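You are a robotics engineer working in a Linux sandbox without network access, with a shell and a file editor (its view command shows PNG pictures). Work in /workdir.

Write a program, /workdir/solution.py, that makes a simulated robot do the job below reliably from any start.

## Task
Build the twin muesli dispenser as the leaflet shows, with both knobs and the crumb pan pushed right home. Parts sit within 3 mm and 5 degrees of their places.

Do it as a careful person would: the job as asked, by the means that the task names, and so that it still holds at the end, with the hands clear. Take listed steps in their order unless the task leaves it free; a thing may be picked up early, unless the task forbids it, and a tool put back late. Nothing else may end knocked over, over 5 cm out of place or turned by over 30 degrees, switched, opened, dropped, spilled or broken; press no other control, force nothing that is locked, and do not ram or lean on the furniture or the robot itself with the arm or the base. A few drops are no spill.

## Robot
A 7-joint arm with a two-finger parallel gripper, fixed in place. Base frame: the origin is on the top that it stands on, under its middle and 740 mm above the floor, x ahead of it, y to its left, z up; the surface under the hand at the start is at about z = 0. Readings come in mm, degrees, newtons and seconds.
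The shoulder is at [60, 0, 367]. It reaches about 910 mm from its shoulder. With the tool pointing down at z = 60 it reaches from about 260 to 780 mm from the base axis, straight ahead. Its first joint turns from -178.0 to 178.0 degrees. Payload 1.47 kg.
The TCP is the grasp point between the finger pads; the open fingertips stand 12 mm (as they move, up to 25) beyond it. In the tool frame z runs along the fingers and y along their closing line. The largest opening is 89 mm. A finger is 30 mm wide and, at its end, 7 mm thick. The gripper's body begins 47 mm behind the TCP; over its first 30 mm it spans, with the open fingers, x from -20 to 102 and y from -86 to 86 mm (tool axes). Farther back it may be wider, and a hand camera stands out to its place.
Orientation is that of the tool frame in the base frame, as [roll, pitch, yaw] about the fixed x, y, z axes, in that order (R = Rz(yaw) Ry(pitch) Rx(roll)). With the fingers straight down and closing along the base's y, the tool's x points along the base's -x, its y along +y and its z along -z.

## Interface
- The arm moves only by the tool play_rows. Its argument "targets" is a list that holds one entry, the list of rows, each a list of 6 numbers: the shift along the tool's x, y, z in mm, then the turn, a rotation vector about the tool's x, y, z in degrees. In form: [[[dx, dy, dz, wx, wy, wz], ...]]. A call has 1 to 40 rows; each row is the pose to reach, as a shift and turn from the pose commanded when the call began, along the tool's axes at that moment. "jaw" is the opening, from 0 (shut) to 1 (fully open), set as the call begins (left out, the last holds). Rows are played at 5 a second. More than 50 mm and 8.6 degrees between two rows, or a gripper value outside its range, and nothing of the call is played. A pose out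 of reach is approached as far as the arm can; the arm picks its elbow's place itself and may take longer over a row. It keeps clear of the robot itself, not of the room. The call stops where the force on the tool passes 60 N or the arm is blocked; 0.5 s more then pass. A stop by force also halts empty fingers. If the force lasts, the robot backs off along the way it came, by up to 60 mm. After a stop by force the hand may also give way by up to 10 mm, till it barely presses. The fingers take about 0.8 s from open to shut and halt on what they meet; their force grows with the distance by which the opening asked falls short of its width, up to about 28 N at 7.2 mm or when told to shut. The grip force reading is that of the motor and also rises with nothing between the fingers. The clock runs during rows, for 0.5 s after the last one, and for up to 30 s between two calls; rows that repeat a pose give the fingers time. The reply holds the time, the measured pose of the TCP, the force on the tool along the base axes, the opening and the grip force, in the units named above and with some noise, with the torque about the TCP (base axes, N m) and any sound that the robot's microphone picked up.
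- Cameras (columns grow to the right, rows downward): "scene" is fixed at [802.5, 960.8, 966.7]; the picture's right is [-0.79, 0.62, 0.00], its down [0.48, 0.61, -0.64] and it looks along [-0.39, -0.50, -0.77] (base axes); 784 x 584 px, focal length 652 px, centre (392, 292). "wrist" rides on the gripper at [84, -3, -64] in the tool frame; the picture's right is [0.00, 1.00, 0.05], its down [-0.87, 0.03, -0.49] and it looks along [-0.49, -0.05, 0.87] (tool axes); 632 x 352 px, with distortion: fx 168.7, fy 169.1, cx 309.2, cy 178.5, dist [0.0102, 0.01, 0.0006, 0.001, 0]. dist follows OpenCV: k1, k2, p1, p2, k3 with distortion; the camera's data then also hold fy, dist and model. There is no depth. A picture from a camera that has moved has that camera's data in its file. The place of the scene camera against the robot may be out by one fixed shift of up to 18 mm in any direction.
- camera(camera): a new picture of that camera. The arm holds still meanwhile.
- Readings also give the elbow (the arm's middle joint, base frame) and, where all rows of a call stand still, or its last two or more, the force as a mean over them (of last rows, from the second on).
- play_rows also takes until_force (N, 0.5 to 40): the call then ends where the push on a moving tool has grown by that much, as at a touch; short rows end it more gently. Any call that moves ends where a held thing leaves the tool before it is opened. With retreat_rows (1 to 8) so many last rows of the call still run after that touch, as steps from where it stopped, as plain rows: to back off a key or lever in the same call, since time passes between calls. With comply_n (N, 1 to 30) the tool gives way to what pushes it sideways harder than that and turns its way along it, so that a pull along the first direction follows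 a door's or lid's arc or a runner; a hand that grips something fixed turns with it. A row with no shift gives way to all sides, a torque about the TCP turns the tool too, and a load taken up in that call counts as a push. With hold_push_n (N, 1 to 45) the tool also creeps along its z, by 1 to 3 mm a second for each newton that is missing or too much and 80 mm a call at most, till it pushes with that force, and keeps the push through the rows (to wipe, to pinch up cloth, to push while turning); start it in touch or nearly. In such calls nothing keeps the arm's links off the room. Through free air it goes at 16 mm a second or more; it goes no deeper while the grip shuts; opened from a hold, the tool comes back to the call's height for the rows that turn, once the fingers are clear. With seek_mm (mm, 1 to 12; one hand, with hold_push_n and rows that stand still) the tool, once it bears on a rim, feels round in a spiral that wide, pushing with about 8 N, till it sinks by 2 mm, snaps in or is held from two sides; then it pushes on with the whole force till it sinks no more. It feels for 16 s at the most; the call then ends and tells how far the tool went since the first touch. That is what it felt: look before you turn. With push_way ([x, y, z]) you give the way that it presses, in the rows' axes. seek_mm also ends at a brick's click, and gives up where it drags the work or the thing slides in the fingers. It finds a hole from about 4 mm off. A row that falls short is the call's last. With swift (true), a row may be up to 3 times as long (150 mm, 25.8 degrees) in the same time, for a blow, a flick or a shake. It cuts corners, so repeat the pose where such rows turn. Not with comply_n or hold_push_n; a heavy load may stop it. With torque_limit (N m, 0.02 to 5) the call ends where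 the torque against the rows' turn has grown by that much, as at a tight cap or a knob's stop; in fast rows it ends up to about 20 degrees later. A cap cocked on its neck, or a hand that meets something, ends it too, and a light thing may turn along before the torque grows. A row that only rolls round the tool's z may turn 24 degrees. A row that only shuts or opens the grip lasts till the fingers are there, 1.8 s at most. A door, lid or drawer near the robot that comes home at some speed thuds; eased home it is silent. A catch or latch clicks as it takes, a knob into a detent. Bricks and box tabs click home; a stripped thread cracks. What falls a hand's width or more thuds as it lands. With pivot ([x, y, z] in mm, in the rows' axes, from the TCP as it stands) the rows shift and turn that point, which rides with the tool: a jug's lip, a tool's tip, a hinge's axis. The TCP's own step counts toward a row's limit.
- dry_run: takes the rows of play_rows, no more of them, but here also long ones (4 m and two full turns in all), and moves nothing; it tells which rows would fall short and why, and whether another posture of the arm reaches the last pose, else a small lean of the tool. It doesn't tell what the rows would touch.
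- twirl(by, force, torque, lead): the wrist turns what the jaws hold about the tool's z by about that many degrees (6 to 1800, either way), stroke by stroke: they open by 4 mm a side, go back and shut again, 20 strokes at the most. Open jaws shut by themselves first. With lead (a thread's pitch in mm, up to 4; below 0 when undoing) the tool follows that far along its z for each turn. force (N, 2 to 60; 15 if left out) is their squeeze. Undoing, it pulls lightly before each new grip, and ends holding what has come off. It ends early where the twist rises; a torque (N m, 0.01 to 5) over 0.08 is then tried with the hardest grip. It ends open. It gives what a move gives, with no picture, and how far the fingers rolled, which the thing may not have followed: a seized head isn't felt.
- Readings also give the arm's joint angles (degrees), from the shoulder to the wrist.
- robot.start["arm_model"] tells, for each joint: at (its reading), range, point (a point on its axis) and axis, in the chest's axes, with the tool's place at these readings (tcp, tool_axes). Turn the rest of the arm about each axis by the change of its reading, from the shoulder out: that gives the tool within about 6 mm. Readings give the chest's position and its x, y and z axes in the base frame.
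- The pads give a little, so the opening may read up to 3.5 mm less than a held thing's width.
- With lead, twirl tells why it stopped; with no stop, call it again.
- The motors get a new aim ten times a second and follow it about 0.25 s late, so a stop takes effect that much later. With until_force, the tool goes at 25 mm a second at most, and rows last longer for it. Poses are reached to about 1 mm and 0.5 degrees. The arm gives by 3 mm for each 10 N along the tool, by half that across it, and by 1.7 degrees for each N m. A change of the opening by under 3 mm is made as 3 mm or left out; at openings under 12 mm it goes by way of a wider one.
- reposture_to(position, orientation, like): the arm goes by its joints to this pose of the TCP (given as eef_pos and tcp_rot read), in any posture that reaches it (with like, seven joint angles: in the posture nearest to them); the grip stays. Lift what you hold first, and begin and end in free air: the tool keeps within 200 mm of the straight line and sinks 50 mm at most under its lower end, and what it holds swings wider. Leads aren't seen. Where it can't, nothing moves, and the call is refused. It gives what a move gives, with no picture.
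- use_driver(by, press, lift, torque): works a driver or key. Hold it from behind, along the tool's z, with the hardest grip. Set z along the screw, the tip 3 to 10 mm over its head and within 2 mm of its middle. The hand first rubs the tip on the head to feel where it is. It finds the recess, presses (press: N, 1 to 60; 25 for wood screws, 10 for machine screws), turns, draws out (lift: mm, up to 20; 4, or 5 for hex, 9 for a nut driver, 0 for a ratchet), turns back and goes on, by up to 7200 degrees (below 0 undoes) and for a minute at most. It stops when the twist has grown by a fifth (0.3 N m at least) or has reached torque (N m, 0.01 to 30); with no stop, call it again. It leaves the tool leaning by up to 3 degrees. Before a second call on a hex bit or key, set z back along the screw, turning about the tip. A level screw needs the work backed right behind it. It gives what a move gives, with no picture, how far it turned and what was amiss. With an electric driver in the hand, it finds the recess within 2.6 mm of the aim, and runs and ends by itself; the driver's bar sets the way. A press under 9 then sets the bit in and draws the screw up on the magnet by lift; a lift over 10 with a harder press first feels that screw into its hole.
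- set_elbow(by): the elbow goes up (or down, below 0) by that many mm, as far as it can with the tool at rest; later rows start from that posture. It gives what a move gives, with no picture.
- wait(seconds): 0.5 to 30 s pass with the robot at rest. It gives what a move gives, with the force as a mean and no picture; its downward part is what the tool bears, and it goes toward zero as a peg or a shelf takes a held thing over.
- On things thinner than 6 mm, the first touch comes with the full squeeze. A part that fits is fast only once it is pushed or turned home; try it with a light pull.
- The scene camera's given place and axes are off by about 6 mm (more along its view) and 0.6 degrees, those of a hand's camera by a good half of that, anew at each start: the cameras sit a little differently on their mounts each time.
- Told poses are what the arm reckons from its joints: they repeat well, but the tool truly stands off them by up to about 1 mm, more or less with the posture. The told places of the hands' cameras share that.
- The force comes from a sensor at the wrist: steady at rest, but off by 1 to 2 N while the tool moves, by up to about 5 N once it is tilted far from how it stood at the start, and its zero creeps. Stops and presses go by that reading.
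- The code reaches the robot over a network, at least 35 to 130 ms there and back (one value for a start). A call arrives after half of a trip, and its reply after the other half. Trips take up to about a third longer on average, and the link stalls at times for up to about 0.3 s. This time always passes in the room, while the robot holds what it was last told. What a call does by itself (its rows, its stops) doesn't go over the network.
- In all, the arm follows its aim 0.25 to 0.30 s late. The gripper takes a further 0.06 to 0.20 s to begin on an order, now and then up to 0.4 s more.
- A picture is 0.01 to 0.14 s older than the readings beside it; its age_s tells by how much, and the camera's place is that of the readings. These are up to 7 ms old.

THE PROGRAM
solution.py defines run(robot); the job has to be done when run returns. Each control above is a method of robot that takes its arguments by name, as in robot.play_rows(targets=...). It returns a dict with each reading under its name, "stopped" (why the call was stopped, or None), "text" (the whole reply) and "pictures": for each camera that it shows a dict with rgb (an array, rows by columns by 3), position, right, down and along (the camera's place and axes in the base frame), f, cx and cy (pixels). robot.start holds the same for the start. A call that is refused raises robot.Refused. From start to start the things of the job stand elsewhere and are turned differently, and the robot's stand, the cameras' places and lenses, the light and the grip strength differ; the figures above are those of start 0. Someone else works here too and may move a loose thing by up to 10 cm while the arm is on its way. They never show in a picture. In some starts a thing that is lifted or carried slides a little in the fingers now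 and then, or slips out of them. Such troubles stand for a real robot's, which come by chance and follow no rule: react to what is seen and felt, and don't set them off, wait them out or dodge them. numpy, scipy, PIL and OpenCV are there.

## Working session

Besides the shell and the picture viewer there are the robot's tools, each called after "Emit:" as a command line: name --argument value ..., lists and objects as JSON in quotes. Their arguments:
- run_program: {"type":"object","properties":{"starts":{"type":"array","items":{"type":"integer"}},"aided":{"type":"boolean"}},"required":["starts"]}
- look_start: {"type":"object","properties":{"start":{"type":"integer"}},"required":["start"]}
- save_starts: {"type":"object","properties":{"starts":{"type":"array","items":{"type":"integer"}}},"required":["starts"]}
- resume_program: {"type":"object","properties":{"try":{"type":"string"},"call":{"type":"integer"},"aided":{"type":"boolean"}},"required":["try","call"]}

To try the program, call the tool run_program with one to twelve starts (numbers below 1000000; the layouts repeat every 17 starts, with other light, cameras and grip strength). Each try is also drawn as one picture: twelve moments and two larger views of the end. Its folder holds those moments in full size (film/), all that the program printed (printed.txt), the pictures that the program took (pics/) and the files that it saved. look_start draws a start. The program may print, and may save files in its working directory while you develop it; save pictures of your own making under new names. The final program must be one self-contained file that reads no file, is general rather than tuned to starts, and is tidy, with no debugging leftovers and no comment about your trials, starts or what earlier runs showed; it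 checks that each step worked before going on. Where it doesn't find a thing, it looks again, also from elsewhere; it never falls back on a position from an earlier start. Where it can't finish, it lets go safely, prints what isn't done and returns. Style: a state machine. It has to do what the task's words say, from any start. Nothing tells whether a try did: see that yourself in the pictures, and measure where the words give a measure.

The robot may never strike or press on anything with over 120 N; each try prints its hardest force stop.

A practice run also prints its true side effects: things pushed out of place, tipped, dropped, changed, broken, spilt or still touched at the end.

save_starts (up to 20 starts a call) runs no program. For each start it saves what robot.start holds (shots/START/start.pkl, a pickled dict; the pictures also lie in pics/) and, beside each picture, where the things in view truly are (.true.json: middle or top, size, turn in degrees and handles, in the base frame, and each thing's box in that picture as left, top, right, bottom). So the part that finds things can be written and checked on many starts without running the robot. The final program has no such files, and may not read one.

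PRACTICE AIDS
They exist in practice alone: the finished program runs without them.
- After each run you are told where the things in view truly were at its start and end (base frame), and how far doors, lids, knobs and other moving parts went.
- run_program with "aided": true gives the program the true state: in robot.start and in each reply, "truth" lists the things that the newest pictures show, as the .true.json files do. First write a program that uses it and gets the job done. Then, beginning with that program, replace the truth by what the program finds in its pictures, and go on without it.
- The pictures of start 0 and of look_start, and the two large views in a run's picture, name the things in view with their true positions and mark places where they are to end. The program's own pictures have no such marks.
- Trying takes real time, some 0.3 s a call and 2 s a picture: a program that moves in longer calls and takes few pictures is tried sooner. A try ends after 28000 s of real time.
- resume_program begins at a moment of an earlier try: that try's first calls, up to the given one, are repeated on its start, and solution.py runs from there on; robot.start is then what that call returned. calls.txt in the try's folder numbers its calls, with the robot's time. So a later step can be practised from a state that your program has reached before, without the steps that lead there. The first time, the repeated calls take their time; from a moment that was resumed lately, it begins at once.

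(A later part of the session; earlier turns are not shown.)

```bash
cd /workdir && ls && wc -l src/* && cat src/60_job.py
```

```text
a.txt
b.txt
base.py
both.sh
build.py
crop.py
dev.py
ed.py
ends.sh
f_more.py
f_parts.py
f_stand.py
judge.py
lg.sh
m14.pkl
mont.py
pics
pics_at.py
rp.py
runs
shapefit.py
shots
solution.py
solution_v1.py.txt
solution_v2.py.txt
solution_v3.py.txt
src
start0
t.py
t2.py
t3.py
t_chk.py
t_creep.py
t_drag.py
t_drops.py
t_drops2.py
t_end.py
t_far.py
t_find.py
t_hb.py
t_held.py
t_held2.py
t_held3.py
t_held4.py
t_hist.py
t_hop.py
t_inhand.py
t_kn.py
t_knob.py
t_lean.py
t_lean2.py
t_limb.py
t_mc.py
t_mem.py
t_moves.py
t_pan.py
t_pitch.py
t_plan.py
t_refind.py
t_rev.py
t_seat.py
t_sl.py
t_sl2.py
t_slide.py
t_stand.py
t_stat.py
t_sup.py
t_sv.py
t_sw.py
t_sw2.py
t_trk.py
t_whl.py
t_wood.py
tr.py
truemounts.pkl
un.py
v
x_aid.py
x_drop.py
x_log.py
x_press.py
x_resume.py
x_sg.py
x_shove.py
x_stop.py
x_stop2.py
x_survey.py
x_t.py
zoom.py
    22 src/00_head.py
   185 src/10_geometry.py
   204 src/20_parts.py
   136 src/25_robot.py
   210 src/30_vision.py
   173 src/35_find.py
   404 src/37_world.py
   106 src/40_arm.py
   482 src/50_plan.py
   581 src/60_job.py
  2503 total
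# --------------------------------------------------------------------------
# The job
# --------------------------------------------------------------------------

State = enum.Enum("State", "SURVEY SEARCH CHOOSE APPROACH SLIDE GRASP CARRY LOWER THREAD RELEASE "
                           "STEADY WITHDRAW PUSH CHECK REVISIT RECOVER FINISH DONE")

TOUCH = 2.2  # newtons that tell of a touch
DRAG = 1.0  # a level push of so many newtons may already slide the stand
DROOP = 0.9  # mm by which the tip of a held knob hangs low
GIVE = 0.15  # mm by which the arm gives sideways to each newton
PECKS = (0, 1), (0, -1), (1, 0), (-1, 0), (1, 1), (-1, -1), (1, -1), (-1, 1), (0, 0)  # where a seat is tried
PATIENCE = 10  # troubles with one step before the job is given up


class Job:
    """The state machine.  Each state is a method that returns the next state."""

    def __init__(self, robot):
        self.arm = Arm(robot)
        self.world = World(self.arm.mounts)
        self.strategy = Strategy(self.arm, self.world)
        self.plan = self.part = None
        self.step = None  # None while a part is only moved to a better place
        self.hold = self.first_hold = None  # the tool's pose on the part while it is held: now, and at first
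        self.felt = defaultdict(lambda: np.inf)  # by part: how far short of its place it was felt to stop
        self.views = []  # the pictures since anything was last moved
        self.way_back = []  # poses that lead back to free air, the nearest last
        self.revisits = [step for step in STEPS if step.part.endswith("tag")]  # still to be made
        self.troubles = Counter()  # by the number of parts that were seated
        self.strays = Counter()  # by part: how often it was not where it had seemed to be
        self.pushes = Counter()  # by part: how often it has been pushed
        self.fumbles = 0  # troubles with the present grip
        self.sweeps = self.misses = 0  # sweeps of the table; those in vain since a part was last seated

    def run(self):
        state = State.SURVEY
        while state is not State.DONE:
            try:
                state = getattr(self, state.name.lower())()
            except (Stuck, self.arm.robot.Refused) as trouble:
                print(f"{state.name}: {trouble}")
                self.troubles[len(self.world.seated)] += 1
                hopeless = max(self.troubles.values()) > PATIENCE + 3
                state = State.FINISH if hopeless else State.RECOVER

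    # ---- what the states share

    @property
    def steps_left(self):
        return [step for step in STEPS if step.label not in self.world.seated]

    @property
    def goal(self):
        goals = self.world.goals(self.step) if self.step else [self.plan.goal]
        return min(goals, key=lambda goal: apart(goal, self.plan.goal)[1])

    @property
    def target(self):
        """The tool's pose with the held part at its goal."""
        return self.goal @ self.hold

    @property
    def offset(self):
        """How far the part is from its seat, along the stand's axes."""
        return (self.part.middle - self.part.at(self.world.seat(self.step)).middle) @ self.world.stand.pose[:3, :3]

    @property
    def legs(self):
        return self.world.legs(self.step) if self.step else self.plan.put.legs

    @property
    def gripping(self):
        """Whether the opening fits the part, which may at first lie askew between the pads."""
        width, skew = self.plan.grip.width, apart(self.plan.take, self.plan.hold)[1]
        return max(1.2, width - 5) < self.arm.gap < width + 3.5 + 0.7 * skew

    def look(self, *cameras, guided=False):
        """New pictures, which also tell anew how a held part sits in the hand, unless its seat guides it."""
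        if self.hold is None or guided:
            return [self.arm.look(camera) for camera in cameras]
        if not self.gripping:
            raise Stuck(f"the {self.part.name} has slipped")
        self.part.pose = self.arm.pose @ inverse(self.hold)
        views = [self.arm.look(camera) for camera in cameras]
        self.world.follow_held(self.part, self.arm.pose @ inverse(self.first_hold), self.arm.gap, views)
        self.hold = inverse(self.part.pose) @ self.arm.pose
        return views

    def look_down(self, spot, facing, height=HIGH):
        """A picture from above a spot, or from as near to that as the arm gets."""
        chain, planner = self.arm.chain, self.strategy.planner()
        bearing, radius = chain.bearing(spot), np.clip(length((spot - chain.shoulder)[:2]), 290, 660)
        for nearer, side in itertools.product((0, 60 if radius > 450 else -60), (0, -15, 15)):
            cost, ends = planner.viewpoint(chain.around(bearing, radius - nearer, height)
                                           @ turn(z=facing + side - bearing) @ DOWN)
            if cost < 50 and self.route(ends[0][1]):
                self.travel(*ends[0])
                return self.look("wrist")
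        return []

    def look_closely(self, thing):
        """Pictures of a thing from two sides."""
        views = []
        for pose, joints in self.strategy.planner().lookouts(thing, 2, self.arm.joints):
            if self.route(joints):
                self.travel(pose, joints)
                views += self.look("wrist")
        return views + self.look("scene")

    def sweep(self):
        """Pictures of the whole table from both cameras, from other places each time."""
        world, views = self.world, []
        stagger = (0, 70, -70)[self.sweeps % 3]
        height = max(HIGH, *(thing.world(thing.body.corners)[:, 2].max() + 80 for thing in world.built))
        self.sweeps += 1
        self.arm.open_to(WIDEST)
        for facing, spots in ((90, [(-380, -20), (-200, -20), (0, -20), (200, -20)]),
                              (-90, [(100, 130), (400, -60), (200, -130), (-20, -130), (-230, -130), (-430, -80)])):
            for x, y in spots:
                spot = world.stand.world((x + stagger, y - abs(stagger) / 2, 0))
                views += self.look_down(spot, heading(world.stand.pose) + facing, height)
                views += self.look("scene") if abs(x) >= 400 else []
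        return views

    def route(self, joints):
        """The stops on the way to a posture, round everything that is known."""
        load = () if self.hold is None else (self.part, self.hold, self.plan.grip)
        planner = self.strategy.planner(self.part if load else None)
        return planner.route(self.arm.joints, joints, planner.riders(self.arm.gap, *load))

    def travel(self, pose, joints):
        """Goes to a pose in free air."""
        route = self.route(joints)
        if not route:
            raise Stuck("there is no clear way")
        self.way_back = []
        for stop in route[:-1]:
            self.arm.swing(stop)
        self.arm.swing(joints, pose)

    def close_in(self, visit, contact):
        """Goes gently from free air to a part.  `contact()` gives the tool's pose there, as of the last moment."""
        arm, self.way_back = self.arm, [visit.empty[0]]
        arm.move(shift(*visit.back) @ visit.contact, 5, until_force=8)
        close = shift(*0.7 * visit.back) @ contact()
        self.way_back.append(arm.aim)
        arm.move(close, 10)
        arm.settle(close)
        arm.move_by(-0.7 * visit.back, 4, until_force=5)

    def creep(self, end, way, free, past):
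        """Feels along `way` to `past` mm beyond the place `end`, giving way sideways.

        `free` is the force reading without any touch.  Returns how far short of
        `end` the tool was stopped, or None if nothing stopped it.
        """
        arm, rubs, drags = self.arm, 0, 0
        guided = (end - arm.pose[:3, 3]) @ way - 20
        while True:
            push, short = arm.force - free, (end - arm.pose[:3, 3]) @ way
            against, sideways = -push @ way, push - way * (push @ way)
            sideways *= GIVE * (length(sideways) > 0.8)
            rubs = rubs + 1 if against > TOUCH else 0
            drags = drags + against if against > DRAG and abs(way[2]) < 0.5 else min(3, drags / 2)
            entering = sideways.any() and short > 3
            if rubs > (2 if entering else 0) or drags > (9 if entering else 3):
                return short
            if short < -past:
                return None
            stride = np.clip(short - 1.5, 1.2, 8 if short < guided else 2.2)
            arm.move_by(sideways + (0 if rubs else 1 if against > DRAG or drags > 0.6 else stride) * way)

    def look_ahead(self):
        """A look at the held part and the stand, which must both still be about where the plan has them."""
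        views = self.look("wrist", "scene")
        self.world.follow_stand(views)
        if max(apart(self.target, self.plan.put.contact)) > 9:
            raise Stuck("the stand or the part has shifted")
        return views[0]

    def sits(self, part, step, views):
        """Whether the pictures show the part in its seat.  If it was felt home, they have only to bear that out."""
        part.score = self.world.follow_seated(part, step, views)
        distance, angle = misfit(part, self.world.seat(step))
        felt_home = self.felt[part] < 2.5 and part.name != "knob"  # which may have given way in the fingers
        return part.score > World.FAINT and distance < (7 if felt_home else 3.5) and angle < 5

    # ---- the states

    def survey(self):
        """Finds the stand, and from it how the hand's camera really sits."""
        arm, world, chain = self.arm, self.world, self.arm.chain
        arm.move_by(max(0, HIGH + 20 - arm.pose[2, 3]) * UP, jaw=1.0)
        scene = arm.look("scene")
        centre = scene.eye - scene.told[:3, 2] * scene.eye[2] / scene.told[2, 2]
        radius, views = length((centre - chain.shoulder)[:2]) + 20, []
        for side in (-15, 10, 40, -45, 70, -75):
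            spot = chain.around(chain.bearing(centre) + side, radius, 0)
            views += self.look_down(spot[:3, 3], heading(spot))
            if len(views) > 1 and world.find_stand(views, spot[:3, 3]):
                break
        else:
            return State.FINISH
        spot = world.stand.world((-30, -40, 0))
        for side in (-110, 0, 110):
            views += self.look_down(spot, chain.bearing(spot) + side, world.table + 240)
        self.views = views + self.sweep()
        world.calibrate_wrist([view for view in self.views if view.camera == "wrist"])
        return State.SEARCH

    def search(self):
        """Finds whatever is missing, with a closer look where the pictures leave a doubt."""
        world = self.world
        views, self.views = self.views or self.sweep(), []
        found = world.find_missing(views)
        world.footprints += [thing.world(thing.body.corners) for thing in found if thing.score > World.SURE]
        for thing in found:
            if thing.score < World.SURE:
                closer = self.look_closely(thing)
                world.confirm(thing, closer)
                views += closer[:-1]
        world.find_missing(views)
        world.past = world.past or [view.without(world.things) for view in views]
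        missing = [name for name in world.missing() if SHAPES[name].grips]
        if self.step in self.steps_left and self.step.part in missing:  # it may have dropped into its seat
            self.part = Thing(self.step.part, world.seat(self.step), world.stand.size)
            if world.find_seated(self.part, self.step, self.look_closely(self.part)):
                return State.CHECK
        if missing and self.misses < 3:
            self.misses += 1
            raise Stuck(f"not found: {', '.join(missing)}")
        return State.CHOOSE

    def choose(self):
        """Picks the next part, its grip and its way."""
        if not self.steps_left:
            return State.FINISH
        if self.revisits and self.steps_left[0].part == "hopper":
            return State.REVISIT
        plan, self.step = self.strategy.next_move(self.steps_left)
        if not plan:
            name = self.steps_left[0].part
            if self.misses >= 3:
                return State.FINISH
            self.misses += 1
            for part in self.world.loose(name):  # it may have been misjudged
                self.world.lose(part)
            raise Stuck(f"there is no way to take the {name}")
        self.plan = plan if plan.track else self.strategy.planner(plan.part).lowered(plan)
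        self.part, self.fumbles = plan.part, 0
        return State.APPROACH

    def approach(self):
        """Brings the open fingers around the part, looking at it again on the way."""
        arm, world, part, pick = self.arm, self.world, self.part, self.plan.pick

        def contact(views):
            close_up = len(views) == 1  # it shows only a bit of the part, if anything
            if not best_views(part, views, world.things, 1):
                return part.pose @ self.plan.take
            if world.follow(part, views) < World.SURE:
                world.relocate(part, views + self.look("scene") if close_up else views)
            if part.score < (0.1 if close_up else World.FAINT):
                world.lose(part)
                raise Stuck(f"the {part.name} is gone")
            pose = part.pose @ self.plan.take
            if max(apart(pose, pick.contact)) > 6:
                self.strays[part] += 1
                if self.strays[part] % 2 == 0:  # something else may have been taken for it
                    world.lose(part)
                raise Stuck(f"the {part.name} is not where it was")
            return pose

        self.strategy.shunned.append(pick.contact)
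        self.travel(*pick.empty)
        arm.open_to(pick.opening)
        views = self.look("wrist", "scene")
        if world.follow_others(part, views):
            raise Stuck("something has been moved")
        contact(views)
        self.close_in(pick, lambda: contact(self.look("wrist")))
        contact(self.look("wrist"))
        return State.SLIDE if self.plan.track else State.GRASP

    def slide(self):
        """Bears on the part with the open fingertips and slides it along the table."""
        arm, plan = self.arm, self.plan
        if self.creep(arm.pose[:3, 3], -UP, arm.force, 9) is None:
            raise Stuck(f"the fingers did not meet the {self.part.name}")
        offset = inverse(plan.pick.contact) @ arm.aim
        with contextlib.suppress(Stuck):  # the check tells how far it has come
            arm.trace([pose @ offset for pose in plan.track], hold_push_n=7, push_way=(-arm.aim[2, :3]).tolist())
        self.part.pose, self.part.views = plan.goal, []
        return State.WITHDRAW

    def grasp(self):
        """Shuts the fingers and lifts the part clear."""
        arm, plan = self.arm, self.plan
        if plan.grip.shallow:  # feel for the ground first
            arm.open_to(plan.grip.width + 5)
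            free = arm.force
            self.creep(arm.pose[:3, 3], -UP, free, 4)
            arm.move_by((0.5 + 2 * GIVE * (arm.force - free)[2]) * UP)
        arm.open_to(0)
        if not self.gripping:
            arm.open_to(plan.pick.opening)
            if self.part.name == "pan":  # then its handle is on the other side
                self.part.pose = self.part.pose @ HALF_TURN
            raise Stuck(f"the fingers did not close on the {self.part.name}")
        # The pads centre and square the part, but leave it as it is in their own plane.
        off = inverse(self.part.pose @ plan.take) @ arm.pose
        self.hold = self.first_hold = plan.hold @ shift(*off[:3, 3] * (1, 0, 1)) @ turn(y=turn_vector(off)[1])
        self.part.views, self.part.askew, self.way_back = [], False, [plan.pick.loaded[0]]
        self.felt.pop(self.part, None)
        for leg in plan.pick.legs:
            arm.move_by(leg, 6)
        arm.move(plan.pick.loaded[0], 20)
        if plan.grip.swing:
            self.look_ahead()
        return State.CARRY

    def carry(self):
        """Takes the part to just outside its seat."""
        arm, step, world = self.arm, self.step, self.world
        self.travel(*self.plan.put.loaded)
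        views, self.way_back = [self.look_ahead()], [arm.aim]
        for offset in np.cumsum(self.legs, 0)[::-1]:
            arm.move(shift(*offset) @ self.target, 5, until_force=6)
            self.way_back.append(arm.aim)
        views.append(self.look_ahead())
        if step:
            world.follow_stand(views)
            if step.into in world.seated:
                refit(world.seated[step.into], views, world.things, (0.6, 0.6, 0, 0, 0, 0.6), (4, 3, 2, 1.5))
        return State.THREAD if step and step.part == "knob" else State.LOWER

    def lower(self):
        """Feels the part down to its place.  Where it meets a rim, tries a little to each side."""
        arm, step, depth, target = self.arm, self.step, self.legs[0][2], self.target
        arm.settle(shift(z=max(depth - 3, 0.5)) @ target)
        free, slack = arm.force, np.clip(0.23 * depth, 5, 8) if step else 10
        for attempt, (x, y) in enumerate(PECKS):
            short = self.creep(target[:3, 3], -UP, free, 9)
            if step and not step.short and attempt % 4 == 0 and (short or 0) > 0.65 * slack and self.gripping:
                arm.seek(-UP, 4 + attempt / 4)
                short = self.creep(target[:3, 3], -UP, free, 9)
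            if not self.gripping:
                break
            if short is None:
                if step:  # what should take the part counts as loose again, so that it is seen to
                    self.world.seated.pop(step.into, None)
                raise Stuck(f"the {self.part.name} meets nothing")
            if short < slack:
                self.felt[self.part] = short
                arm.move_by(0.5 * UP)
                if step and step.part.endswith("tag"):
                    self.centre(free)
                return State.RELEASE
            arm.move_by(4 * UP)
            arm.settle(shift(*self.world.stand.pose[:3, :3] @ (1.5 * x, -1.5 * y, short + 3)) @ target)
        raise Stuck(f"the {self.part.name} does not go in")

    def thread(self):
        """Feels a knob's shaft into its wheel.  A miss slides the stand, so a look follows each try."""
        arm, world, short = self.arm, self.world, length(self.legs[0]) - 6
        free, rise = arm.force, DROOP + np.clip(self.felt.get(world.seated[self.step.into], 0), -1.5, 2)
        mouth = 43 * self.part.size
        for attempt, (x, z) in enumerate([(0, 0), *PECKS]):
            way, spread = world.stand.pose[:3, 1], 2.4 if short > mouth else 1.3
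            arm.settle(shift(*world.stand.pose[:3, :3] @ (spread * x, -short - 3, spread * z + rise)) @ self.target)
            twistable = np.inf if attempt > 1 or "knob" in world.dropped else mouth
            short = self.creep(self.target[:3, 3], way, free, 5) or 0
            while 8 < short < twistable and self.twist(way, free):
                short = self.creep(self.target[:3, 3], way, free, 5) or 0
            arm.move_by(-0.5 * way)
            world.follow_stand(self.look("wrist", "scene", guided=short < mouth))
            short = self.felt[self.part] = (self.target - arm.pose)[:3, 3] @ way
            if short < 8:
                return State.RELEASE
            arm.move_by(-3.5 * way)
        raise Stuck("the knob does not go in")

    def twist(self, way, free):
        """Rolls a pressed knob to and fro until its flats meet those of the wheel.  Tells whether it went on."""
        def roll(angle):
            axis = shift(*(arm.pose @ inverse(self.hold))[:3, 3])
            arm.move(axis @ turn(*way * angle) @ inverse(axis) @ arm.aim)

        arm, rolled, freed = self.arm, 0, False
        for angle in (8, 16, 24, 32, 16, 0, -8, -16, -24, -32):
            if not freed:
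                roll(angle - rolled)
                rolled, eased = angle, (free - arm.force) @ way < DRAG
                freed = eased and self.creep(arm.pose[:3, 3] + 7 * way, way, free, 0) is None
        roll(-rolled)
        return freed

    def centre(self, free):
        """Feels for both walls of a tag's slot and stops midway, where the tag cannot tip far."""
        arm, back, walls = self.arm, self.world.stand.pose[:3, 1], []
        foot = carry(inverse(arm.pose) @ self.goal, (0, 0, 6))
        arm.inch(0.5 * UP, lambda: (arm.force - free)[2] < 0.8)
        arm.move_by(0.5 * UP)
        for way in (back, -back):
            arm.inch(0.3 * way, lambda: (free - arm.force) @ way > 0.8)
            walls.append(carry(arm.pose, foot) @ back)
        self.walls = walls[:]  # DEV
        for _ in range(5):
            off = np.mean(walls) - carry(arm.pose, foot) @ back
            if abs(off) > 0.2:  # the joints stick in a move this small, so it is made with a hop
                target = shift(*off * back) @ arm.aim
                arm.trace([shift(z=height) @ target for height in (1.5, 1.5, 0)])
                self.walls.append(carry(arm.pose, foot) @ back)  # DEV

    def release(self):
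        """Opens the fingers."""
        self.part.pose, self.hold = self.arm.pose @ inverse(self.hold), None
        self.arm.open_to(self.plan.put.opening)
        return State.STEADY if self.step and self.step.part.endswith("tag") else State.WITHDRAW

    def steady(self):
        """With the open fingers around a tag in its slot, sets it upright again if it has tipped."""
        arm = self.arm
        for limit in (2.4, 2.4, 2.7, 3, 3.5):
            if abs(self.world.sway(self.part, self.step, *self.look("wrist"))) < limit:
                break
            free = arm.force
            arm.open_to(0)
            with contextlib.suppress(Stuck):
                self.centre(free)
            arm.open_to(self.plan.put.opening)
        return State.WITHDRAW

    def withdraw(self):
        """Draws the open fingers away."""
        arm, put, step = self.arm, self.plan.put, self.step
        self.way_back = [put.empty[0]]
        arm.move_by(put.back, 10)
        self.views = self.look("wrist")
        arm.move(put.empty[0])
        if step and step.part in PUSH_POINTS and (step.short or self.felt[self.part] > 1.5):
            return State.PUSH
        return State.CHECK

    def push(self):
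        """Pushes the pan or a knob home with the shut fingertips."""
        def home():
            return part.at(world.seat(self.step)).world(PUSH_POINTS[part.name])

        arm, part, world = self.arm, self.part, self.world
        self.pushes[part] += 1
        world.follow_stand(self.views)
        way = world.stand.pose[:3, 1]
        stroke = max(1, (home() - part.world(PUSH_POINTS[part.name])) @ way) * way
        push = self.strategy.planner(part).push(home() - stroke, stroke)
        if not push:
            return State.CHECK
        arm.open_to(0)
        self.travel(*push.empty)
        self.way_back = [push.empty[0]]
        arm.move(shift(*push.back) @ push.contact, 15)
        self.way_back.append(arm.aim)
        free, end, before = arm.force, push.contact[:3, 3] + stroke, home()
        for friction in (0, 0.7, 1.4):  # as long as the stand stays put, an early stop is only friction
            short = self.creep(end, way, free - friction * way, 5) or 0
            if short > 3:
                world.follow_stand(self.look("wrist", "scene"))
            if short <= 3 or length(home() - before) > 3:
                break
        part.pose = shift(*-way * max(0, short)) @ world.seat(self.step)
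        arm.move(self.way_back.pop(), 10)
        self.views = self.look("wrist")
        arm.move(push.empty[0])
        return State.CHECK

    def check(self):
        """Makes sure that the part sits right; if it does not, it counts as loose again."""
        world, part, step = self.world, self.part, self.step
        self.views += self.look("wrist", "scene")
        if not step:
            part.pose = self.plan.goal
            if world.follow(part, self.views) < World.SURE:
                world.relocate(part, self.views)
            self.troubles[len(world.seated)] += 0.5
            return State.RECOVER
        if part.name == "knob":  # from the front it does not show how far in it is
            self.views = self.views[:1] + self.look_closely(part)
        world.follow_stand(self.views)
        if step.short:  # it is where the push ended, but the stand may have slid on
            self.felt[part] = misfit(part, world.seat(step))[0]
        if not self.sits(part, step, self.views) and not self.sits(part, step, self.views + self.look_closely(part)):
            return self.mend()
        if part.name == "knob" and self.offset[1] < -1.8 and self.pushes[part] < 2:
            return State.PUSH
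        part.pose, part.views, world.seated[step.label] = world.seat(step), [], part
        self.misses = 0
        return State.CHOOSE

    def revisit(self):
        """Brings the open fingers around a tag again, since fitting the knobs may have shaken it."""
        arm, self.step = self.arm, self.revisits.pop()
        self.part = tag = self.world.seated[self.step.label]
        plan = self.strategy.planner(tag).transfer(tag, [tag.pose], self.world.legs(self.step), [])
        if not plan:
            return State.CHOOSE
        self.plan = plan
        self.travel(*plan.put.empty)
        arm.open_to(plan.put.opening)
        self.world.follow_stand(self.look("wrist", "scene"))
        if max(apart(tag.pose, plan.goal)) > 4:
            raise Stuck("the stand has shifted")
        self.close_in(plan.put, lambda: tag.pose @ plan.hold)
        return State.STEADY

    def mend(self):
        """The state that sees to a part that does not sit right."""
        world, part = self.world, self.part
        print(f"the {self.step.label} does not sit right")
        self.troubles[len(world.seated)] += 1
        if part.score < World.FAINT:
            world.lose(part)
        elif part.name in PUSH_POINTS and length(self.offset[::2]) < 4 and self.troubles[len(world.seated)] % 4:
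            return State.PUSH
        part.askew = True
        return State.RECOVER

    def recover(self):
        """Backs out into free air, and decides how to go on."""
        arm, world = self.arm, self.world
        weary = self.troubles[len(world.seated)] > PATIENCE
        self.views = []
        if self.hold is not None:
            with contextlib.suppress(Stuck):  # after a sudden stop the arm may not be at its aim
                arm.open_to(0)
            if not self.gripping:
                if self.way_back and self.step and apart(arm.pose, self.plan.put.contact)[0] < 60:
                    return State.RELEASE
                self.hold = None
                world.lose(self.part)
        while self.way_back:
            arm.move(self.way_back.pop(), 10)
        if self.hold is not None:
            return self.carry_on(weary)
        if weary:
            return State.FINISH
        if not world.scene_known:
            return State.SURVEY
        return State.SEARCH if any(SHAPES[name].grips for name in world.missing()) else State.CHOOSE

    def carry_on(self, weary):
        """Plans anew where the held part goes: to its goal, or else onto the table."""
        self.fumbles += 1
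        put = self.strategy.planner(self.part).visit(self.part.at(self.goal), self.hold, self.plan.grip, self.legs)
        due = not self.step or self.step.part == self.steps_left[0].part
        if put and due and not weary and self.fumbles % 3:
            self.plan = self.plan._replace(put=put)
        else:
            self.plan, self.step = self.strategy.setting_down(self.plan, self.hold), None
        return State.CARRY

    def finish(self):
        """Sets down what is still held, takes the hand clear, and tells how far the job got."""
        arm = self.arm
        if self.hold is not None:
            with contextlib.suppress(Stuck):
                arm.move_by((self.world.table - arm.pose[2, 3]) * UP, 5, until_force=4)
            with contextlib.suppress(Stuck):
                arm.open_to(self.plan.pick.opening)
                arm.move_by(-STAND_OFF * arm.pose[:3, 2], 10)
        with contextlib.suppress(Stuck):
            arm.move_by(60 * UP, 5, until_force=8)
        if self.steps_left:
            print("Not fitted:", ", ".join(step.label for step in self.steps_left))
        else:
            print("The dispenser is built.")
        return State.DONE


def run(robot):
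    Job(robot).run()
```

```bash
cd /workdir && cat x_log.py x_stop2.py t_kn.py lg.sh judge.py build.py
```

```text
# ---- DEV logging
import pickle,re,time
np.set_printoptions(precision=1,suppress=True,linewidth=200)
_print=print; _log=open('log.txt','w',buffering=1)
def print(*a):
    _print(*a,file=_log)
    if str(a[0])[:1] not in '# ' and 'dropped' not in a[0]: _print(*a)
LOG=dict(shots=[]); J=[None,'']
NAMES={'crumb pan':'pan','paddle wheel':'wheel','portion knob':'knob','hopper lid':'lid','dispenser stand':'stand','parts rest':'rest','hopper holder':'holder'}
def six(T): return np.r_[T[:3,3],turn_vector(T)]
class Spy:
    def __init__(s,r): s.r=r; s.start=r.start; s.Refused=r.Refused; s.n=0
    def __getattr__(s,k):
        def f(**a):
            j=J[0]
            try: o=getattr(s.r,k)(**a); s.n+=1
            except s.Refused as e: print("    refused",k,e,j.arm.joints.round(),np.round(a.get("like",0))); raise
            if k=='camera':
                w=j.world; arm=j.arm
                LOG['shots'].append(dict(n=s.n,cam=a['camera'],state=J[1],pose=arm.pose,joints=arm.joints,gap=arm.gap,truth=o.get('truth'),hold=j.hold,step=j.step and j.step.label,
                    part=w.things.index(j.part) if j.part in w.things else None,things=[(t.name,t.pose,t.size) for t in w.things],mounts=dict(arm.mounts),seated={k:w.things.index(t) for k,t in w.seated.items()}))
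            else:
                extra={x:o[x] for x in o if x not in ('stopped','text','clock','eef_pos','tcp_rot','force','wrist_torque','finger_gap','grip_force','joint angles','elbow','truth','pictures','chest position','chest axes') and 'mean' not in x and 'joints allow' not in x and 'stopped in' not in x and 'played' not in x and 'so far' not in x}
                if o['stopped'] or extra: print(f'    #{s.n} {k}',(o['stopped'] or '')[:70],extra or '','F',o.get('force'),o['joint angles'] if 'block' in (o['stopped'] or '') else '')
            return o
        return f
NOTE=[]
def true_thing(t,size):
    n=NAMES.get(t['name'],t['name'])
    if n not in SHAPES: return None
    R=turn(z=t['yaw'])
    if n=='leaflet': size=t['size'][0]/443
    if n=='hopper' and t['tilt']>45:
        h=t['foot_top_z'][1]-t['foot_top_z'][0]; R=R@(turn(x=-90) if h<98*size else turn(y=90))
    if n=='holder' and t['tilt']>100: R=R@DOWN
    return Thing(n,shift(*t['centre'])@R@shift(*-SHAPES[n].body.middle*size),size)
def judge(w):
    T=[t for x in LOG['shots'][-40 if J[1]=='search' else -2:] for t in x['truth'] or [] if 'centre' in t]; o=[]
    for t in w.things:
        d=min([length(t.middle-x['centre']) for x in T if NAMES.get(x['name'],x['name'])==t.name]+[999])
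        if d>4 and t.name not in('leaflet','holder') or t.score<.5 and t.shape.grips and J[1]=='search': o.append(f"{t.name}:{d:.0f}mm|{t.score*100:.0f}")
    return ' '.join(o)+f' missing {w.missing()}'
def f1(v): return ','.join(f'{round(float(x),1)+0:g}' if abs(x)<9.9 else f'{x:.0f}' for x in v)
def spy_state(name):
    f=getattr(Job,name)
    def g(s):
        J[:]=s,name; t=time.process_time(); a=s.arm; x=''; r=None
        try: r=f(s); return r
        finally:
            if name=='choose' and s.plan and r==State.APPROACH: x=f"== {s.step.label if s.step else 'park '+s.part.name} cost {s.plan.cost:.0f} w{s.plan.grip.width:.0f} lean {lean(s.plan.pick.contact):.0f},{lean(s.plan.put.contact):.0f}"
            if name=='search' or name=='approach' and not r: x=judge(s.world)
            if name in('grasp','slide'): x=f"gap {a.gap}"+(f' F{a.force}' if name=='slide' else '')
            if name=='insert' and s.hold is not None: x=f"off {f1(((a.pose@inverse(s.hold))-s.goal)[:3,3]@s.world.stand.pose[:3,:3])}"
            print(f"#{a.robot.n} {name}>{r and r.name[:4]} {x} "+' '.join(NOTE)+(f" cpu{time.process_time()-t:.0f}" if time.process_time()-t>6 else '')); NOTE.clear()
            if name in('check','recover','survey','search'): LOG['start']=a.robot.start; pickle.dump(LOG,open('log.pkl','wb'))
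    setattr(Job,name,g)
def spy_fit(name):
    f=getattr(World,name)
    def g(s,*a,**k):
        t=s.stand if 'stand' in name else a[0]; p=s.seat(a[1]) if 'seat' in name else t.pose; m=t.at(p).middle; r=f(s,*a,**k)
        R=J[0].arm.pose[:3,:3] if 'held' in name else s.stand.pose[:3,:3]
        if 'held' in name: t=t.at(s.seen)
        q=min((t.pose@w for w in t.shape.twins),key=lambda q:apart(p,q)[1])
        d=np.r_[(t.middle-m)@R,turn_vector(q@inverse(p))@R]
        NOTE.append(f"{name[7:] or t.name[:4]}[{f1(d[[0,2,4]] if 'held' in name else d if 'seat' in name else d[[0,1,5]])}|{float(r)*100:.0f}]"); return r
    setattr(World,name,g)
for _s in ('follow','follow_held','follow_stand','follow_seated'): spy_fit(_s)
_creep=Job.creep
def creep(s,end,way,free,*x,**kw):
    a=s.arm; take=a.take; tr=[]; R=s.world.stand.pose[:3,:3]
    def t(*k): take(*k); tr.append(np.r_[(a.pose[:3,3]-end)@R,(a.force-free)@R])
    a.take=t; r='?'
    try: r=_creep(s,end,way,free,*x,**kw); return r
    finally:
        del a.take; LOG.setdefault('creeps',[]).append((a.robot.n,s.step and s.step.label,np.array(tr)))
        if tr: NOTE.append(f"creep({f1([r]) if isinstance(r,float) else r} Fmax {f1(abs(np.array(tr))[:,3:].max(0))})")
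Job.creep=creep
for _s in State:
    if hasattr(Job,_s.name.lower()): spy_state(_s.name.lower())
def final(j):
    import resource
    T=j.arm.robot.r.camera(camera='scene').get('truth') or []; w=j.world; o=[]
    T=T+[t for x in LOG['shots'][-6:] for t in x['truth'] or []]
    st=[t for t in T if 'stand' in t['name']]
    if st:
        S=shift(*st[0]['centre']-w.stand.middle)@w.stand.pose
        for s in [s for s in STEPS if s.label in w.seated]:
            m=Thing(s.part,w.stand.at(S).frame(s.seat),w.stand.size).middle
            c=[t for t in T if NAMES.get(t['name'],t['name'])==s.part]
            if not c: o.append(s.label+' unseen'); continue
            t=min(c,key=lambda t:length(m-t['centre'])); d=(t['centre']-m)@S[:3,:3]; a=(t['yaw']-st[0]['yaw']+90)%180-90; tl=(t['tilt']+45)%90-45
            if length(d)>2.4 or abs(a)>2 or abs(tl)>2: o.append(f"{s.label}[{f1(d)};{a:.0f},{tl:.0f}]")
    print('END',*o,'mem',resource.getrusage(resource.RUSAGE_SELF).ru_maxrss//1000)
_sway=World.sway
def sway(s,t,*a):
    r=_sway(s,t,*a); NOTE.append(f"sway {r:.1f}/{[x['tilt'] for x in LOG['shots'][-1]['truth'] or [] if x['name']==t.name]}"); return r
World.sway=sway
_centre=Job.centre
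def centre(s,f):
    _centre(s,f); NOTE.append(f"centre({f1(np.array(s.walls)-np.mean(s.walls[:2]))})")
Job.centre=centre
_seek=Arm.seek
def seek(s,*a):
    p=s.pose; _seek(s,*a); NOTE.append(f"SEEK({f1((s.pose-p)[:3,3])})")
Arm.seek=seek
def run(robot):
    try: Job(Spy(robot)).run()
    finally:
        try: final(J[0])
        except Exception as e: print('judge failed',repr(e))
        LOG['start']=robot.start; pickle.dump(LOG,open('log.pkl','wb'))
# ---- DEV: stop after the knobs
_choose=Job.choose
def choose(s):
    r=_choose(s)
    return State.DONE if s.step and s.step.part=='hopper' else r
Job.choose=choose
from rp import *
R=Replay(sys.argv[1])
for n,l,tr in R.L['creeps']:
    if l and ('knob' in l or 'pan' in l): print(n,l,' | '.join(f"{x[1]:.1f}({x[0]:.1f},{x[2]:.1f}) F{x[3]:.1f},{x[4]:.1f},{x[5]:.1f}" for x in tr[-14:]))
last=None
for n,x in R.shots.items():
    if x['step'] and 'knob' in x['step']:
        T=[(t['name'].split()[-1][:2],t['centre'],t['yaw'],t['tilt']) for t in x['truth'] or [] if t['name'].split()[-1] in('knob','wheel','stand','chute') and t['centre'][2]>60]
        if x['cam']=='scene' or x['state'] in('withdraw',): print(n,x['state'],x['cam'][0],*[f"{a}{[int(v) for v in b]}{c:.0f}/{d}" for a,b,c,d in T]) if T!=last else 0
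        last=T
# lg.sh RUN from to
awk -v a=$2 -v b=$3 '/^ *#[0-9]/{n=$1; sub("#","",n); n+=0} n>=a && n<=b' runs/*$1/log.txt | sed -E 's/ Fmax [^)]*//g; s/stopped in row 3: it sank.*touch.:/seek/' | grep -vE 'release>|withdraw>|grasp>CARR' | cut -c1-${4:-190}
# usage: judge.py < lines "start: stand x y z turn | pan x y z t | m ... "
import sys, numpy as np
NOM={'pan':[(0,5,-41)],'m':[(-128.2,-24,79)],'g':[(128.2,-24,79)],'c':[(-68,10,79.5),(68,10,79.5)],'w':[(-68,10,86),(68,10,86)],
     'k':[(-68,-4.5,86),(68,-4.5,86)],'h':[(-68,10,187),(68,10,187)],'l':[(-68,10,271),(68,10,271)]}
for line in sys.stdin:
    if ':' not in line: continue
    n,rest=line.split(':'); items=[p.split() for p in rest.split('|')]
    S=np.array(items[0][1:],float); P=[(p[0],np.array(p[1:],float)) for p in items[1:]]
    s=np.mean([(v[2]-S[2])/271 for k,v in P if k=='l'])
    best=None
    for a in np.arange(-.5,.51,.1):
        t=np.radians(S[3]+a); R=np.array([[np.cos(t),-np.sin(t),0],[np.sin(t),np.cos(t),0],[0,0,1]])
        D=[(k,min(((v[:3]-S[:3])@R-s*np.array(q) for q in NOM[k]),key=np.linalg.norm),(v[3]-S[3]+90)%180-90) for k,v in P]
        if items[0][0]=='S':
            m=np.mean([d for k,d,_ in D if k in 'cmg'],0)*(1,1,0); D=[(k,d-m,a) for k,d,a in D]
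        e=sum(d@d for _,d,_ in D)
        if best is None or e<best[0]: best=e,D
    D=best[1]
    print(n,len(P),'parts, scale %.3f, worst %.1f mm, worst turn %.0f:'%(s,max(np.linalg.norm(d) for _,d,_ in D),max(abs(a) for *_,a in D)),
          *[f"{k}{d.round(1).tolist()}" for k,d,a in D if np.linalg.norm(d)>1.9])
import glob,sys
s='\n\n'.join(open(f).read() for f in sorted(glob.glob('/workdir/src/*.py'))+sys.argv[1:])
if not sys.argv[1:]:
    s=''.join(l for l in s.splitlines(True) if not l.rstrip().endswith('# DEV'))
open('/workdir/solution.py','w').write(s); compile(s,'s','exec'); print(len(s.splitlines()),'lines')
```

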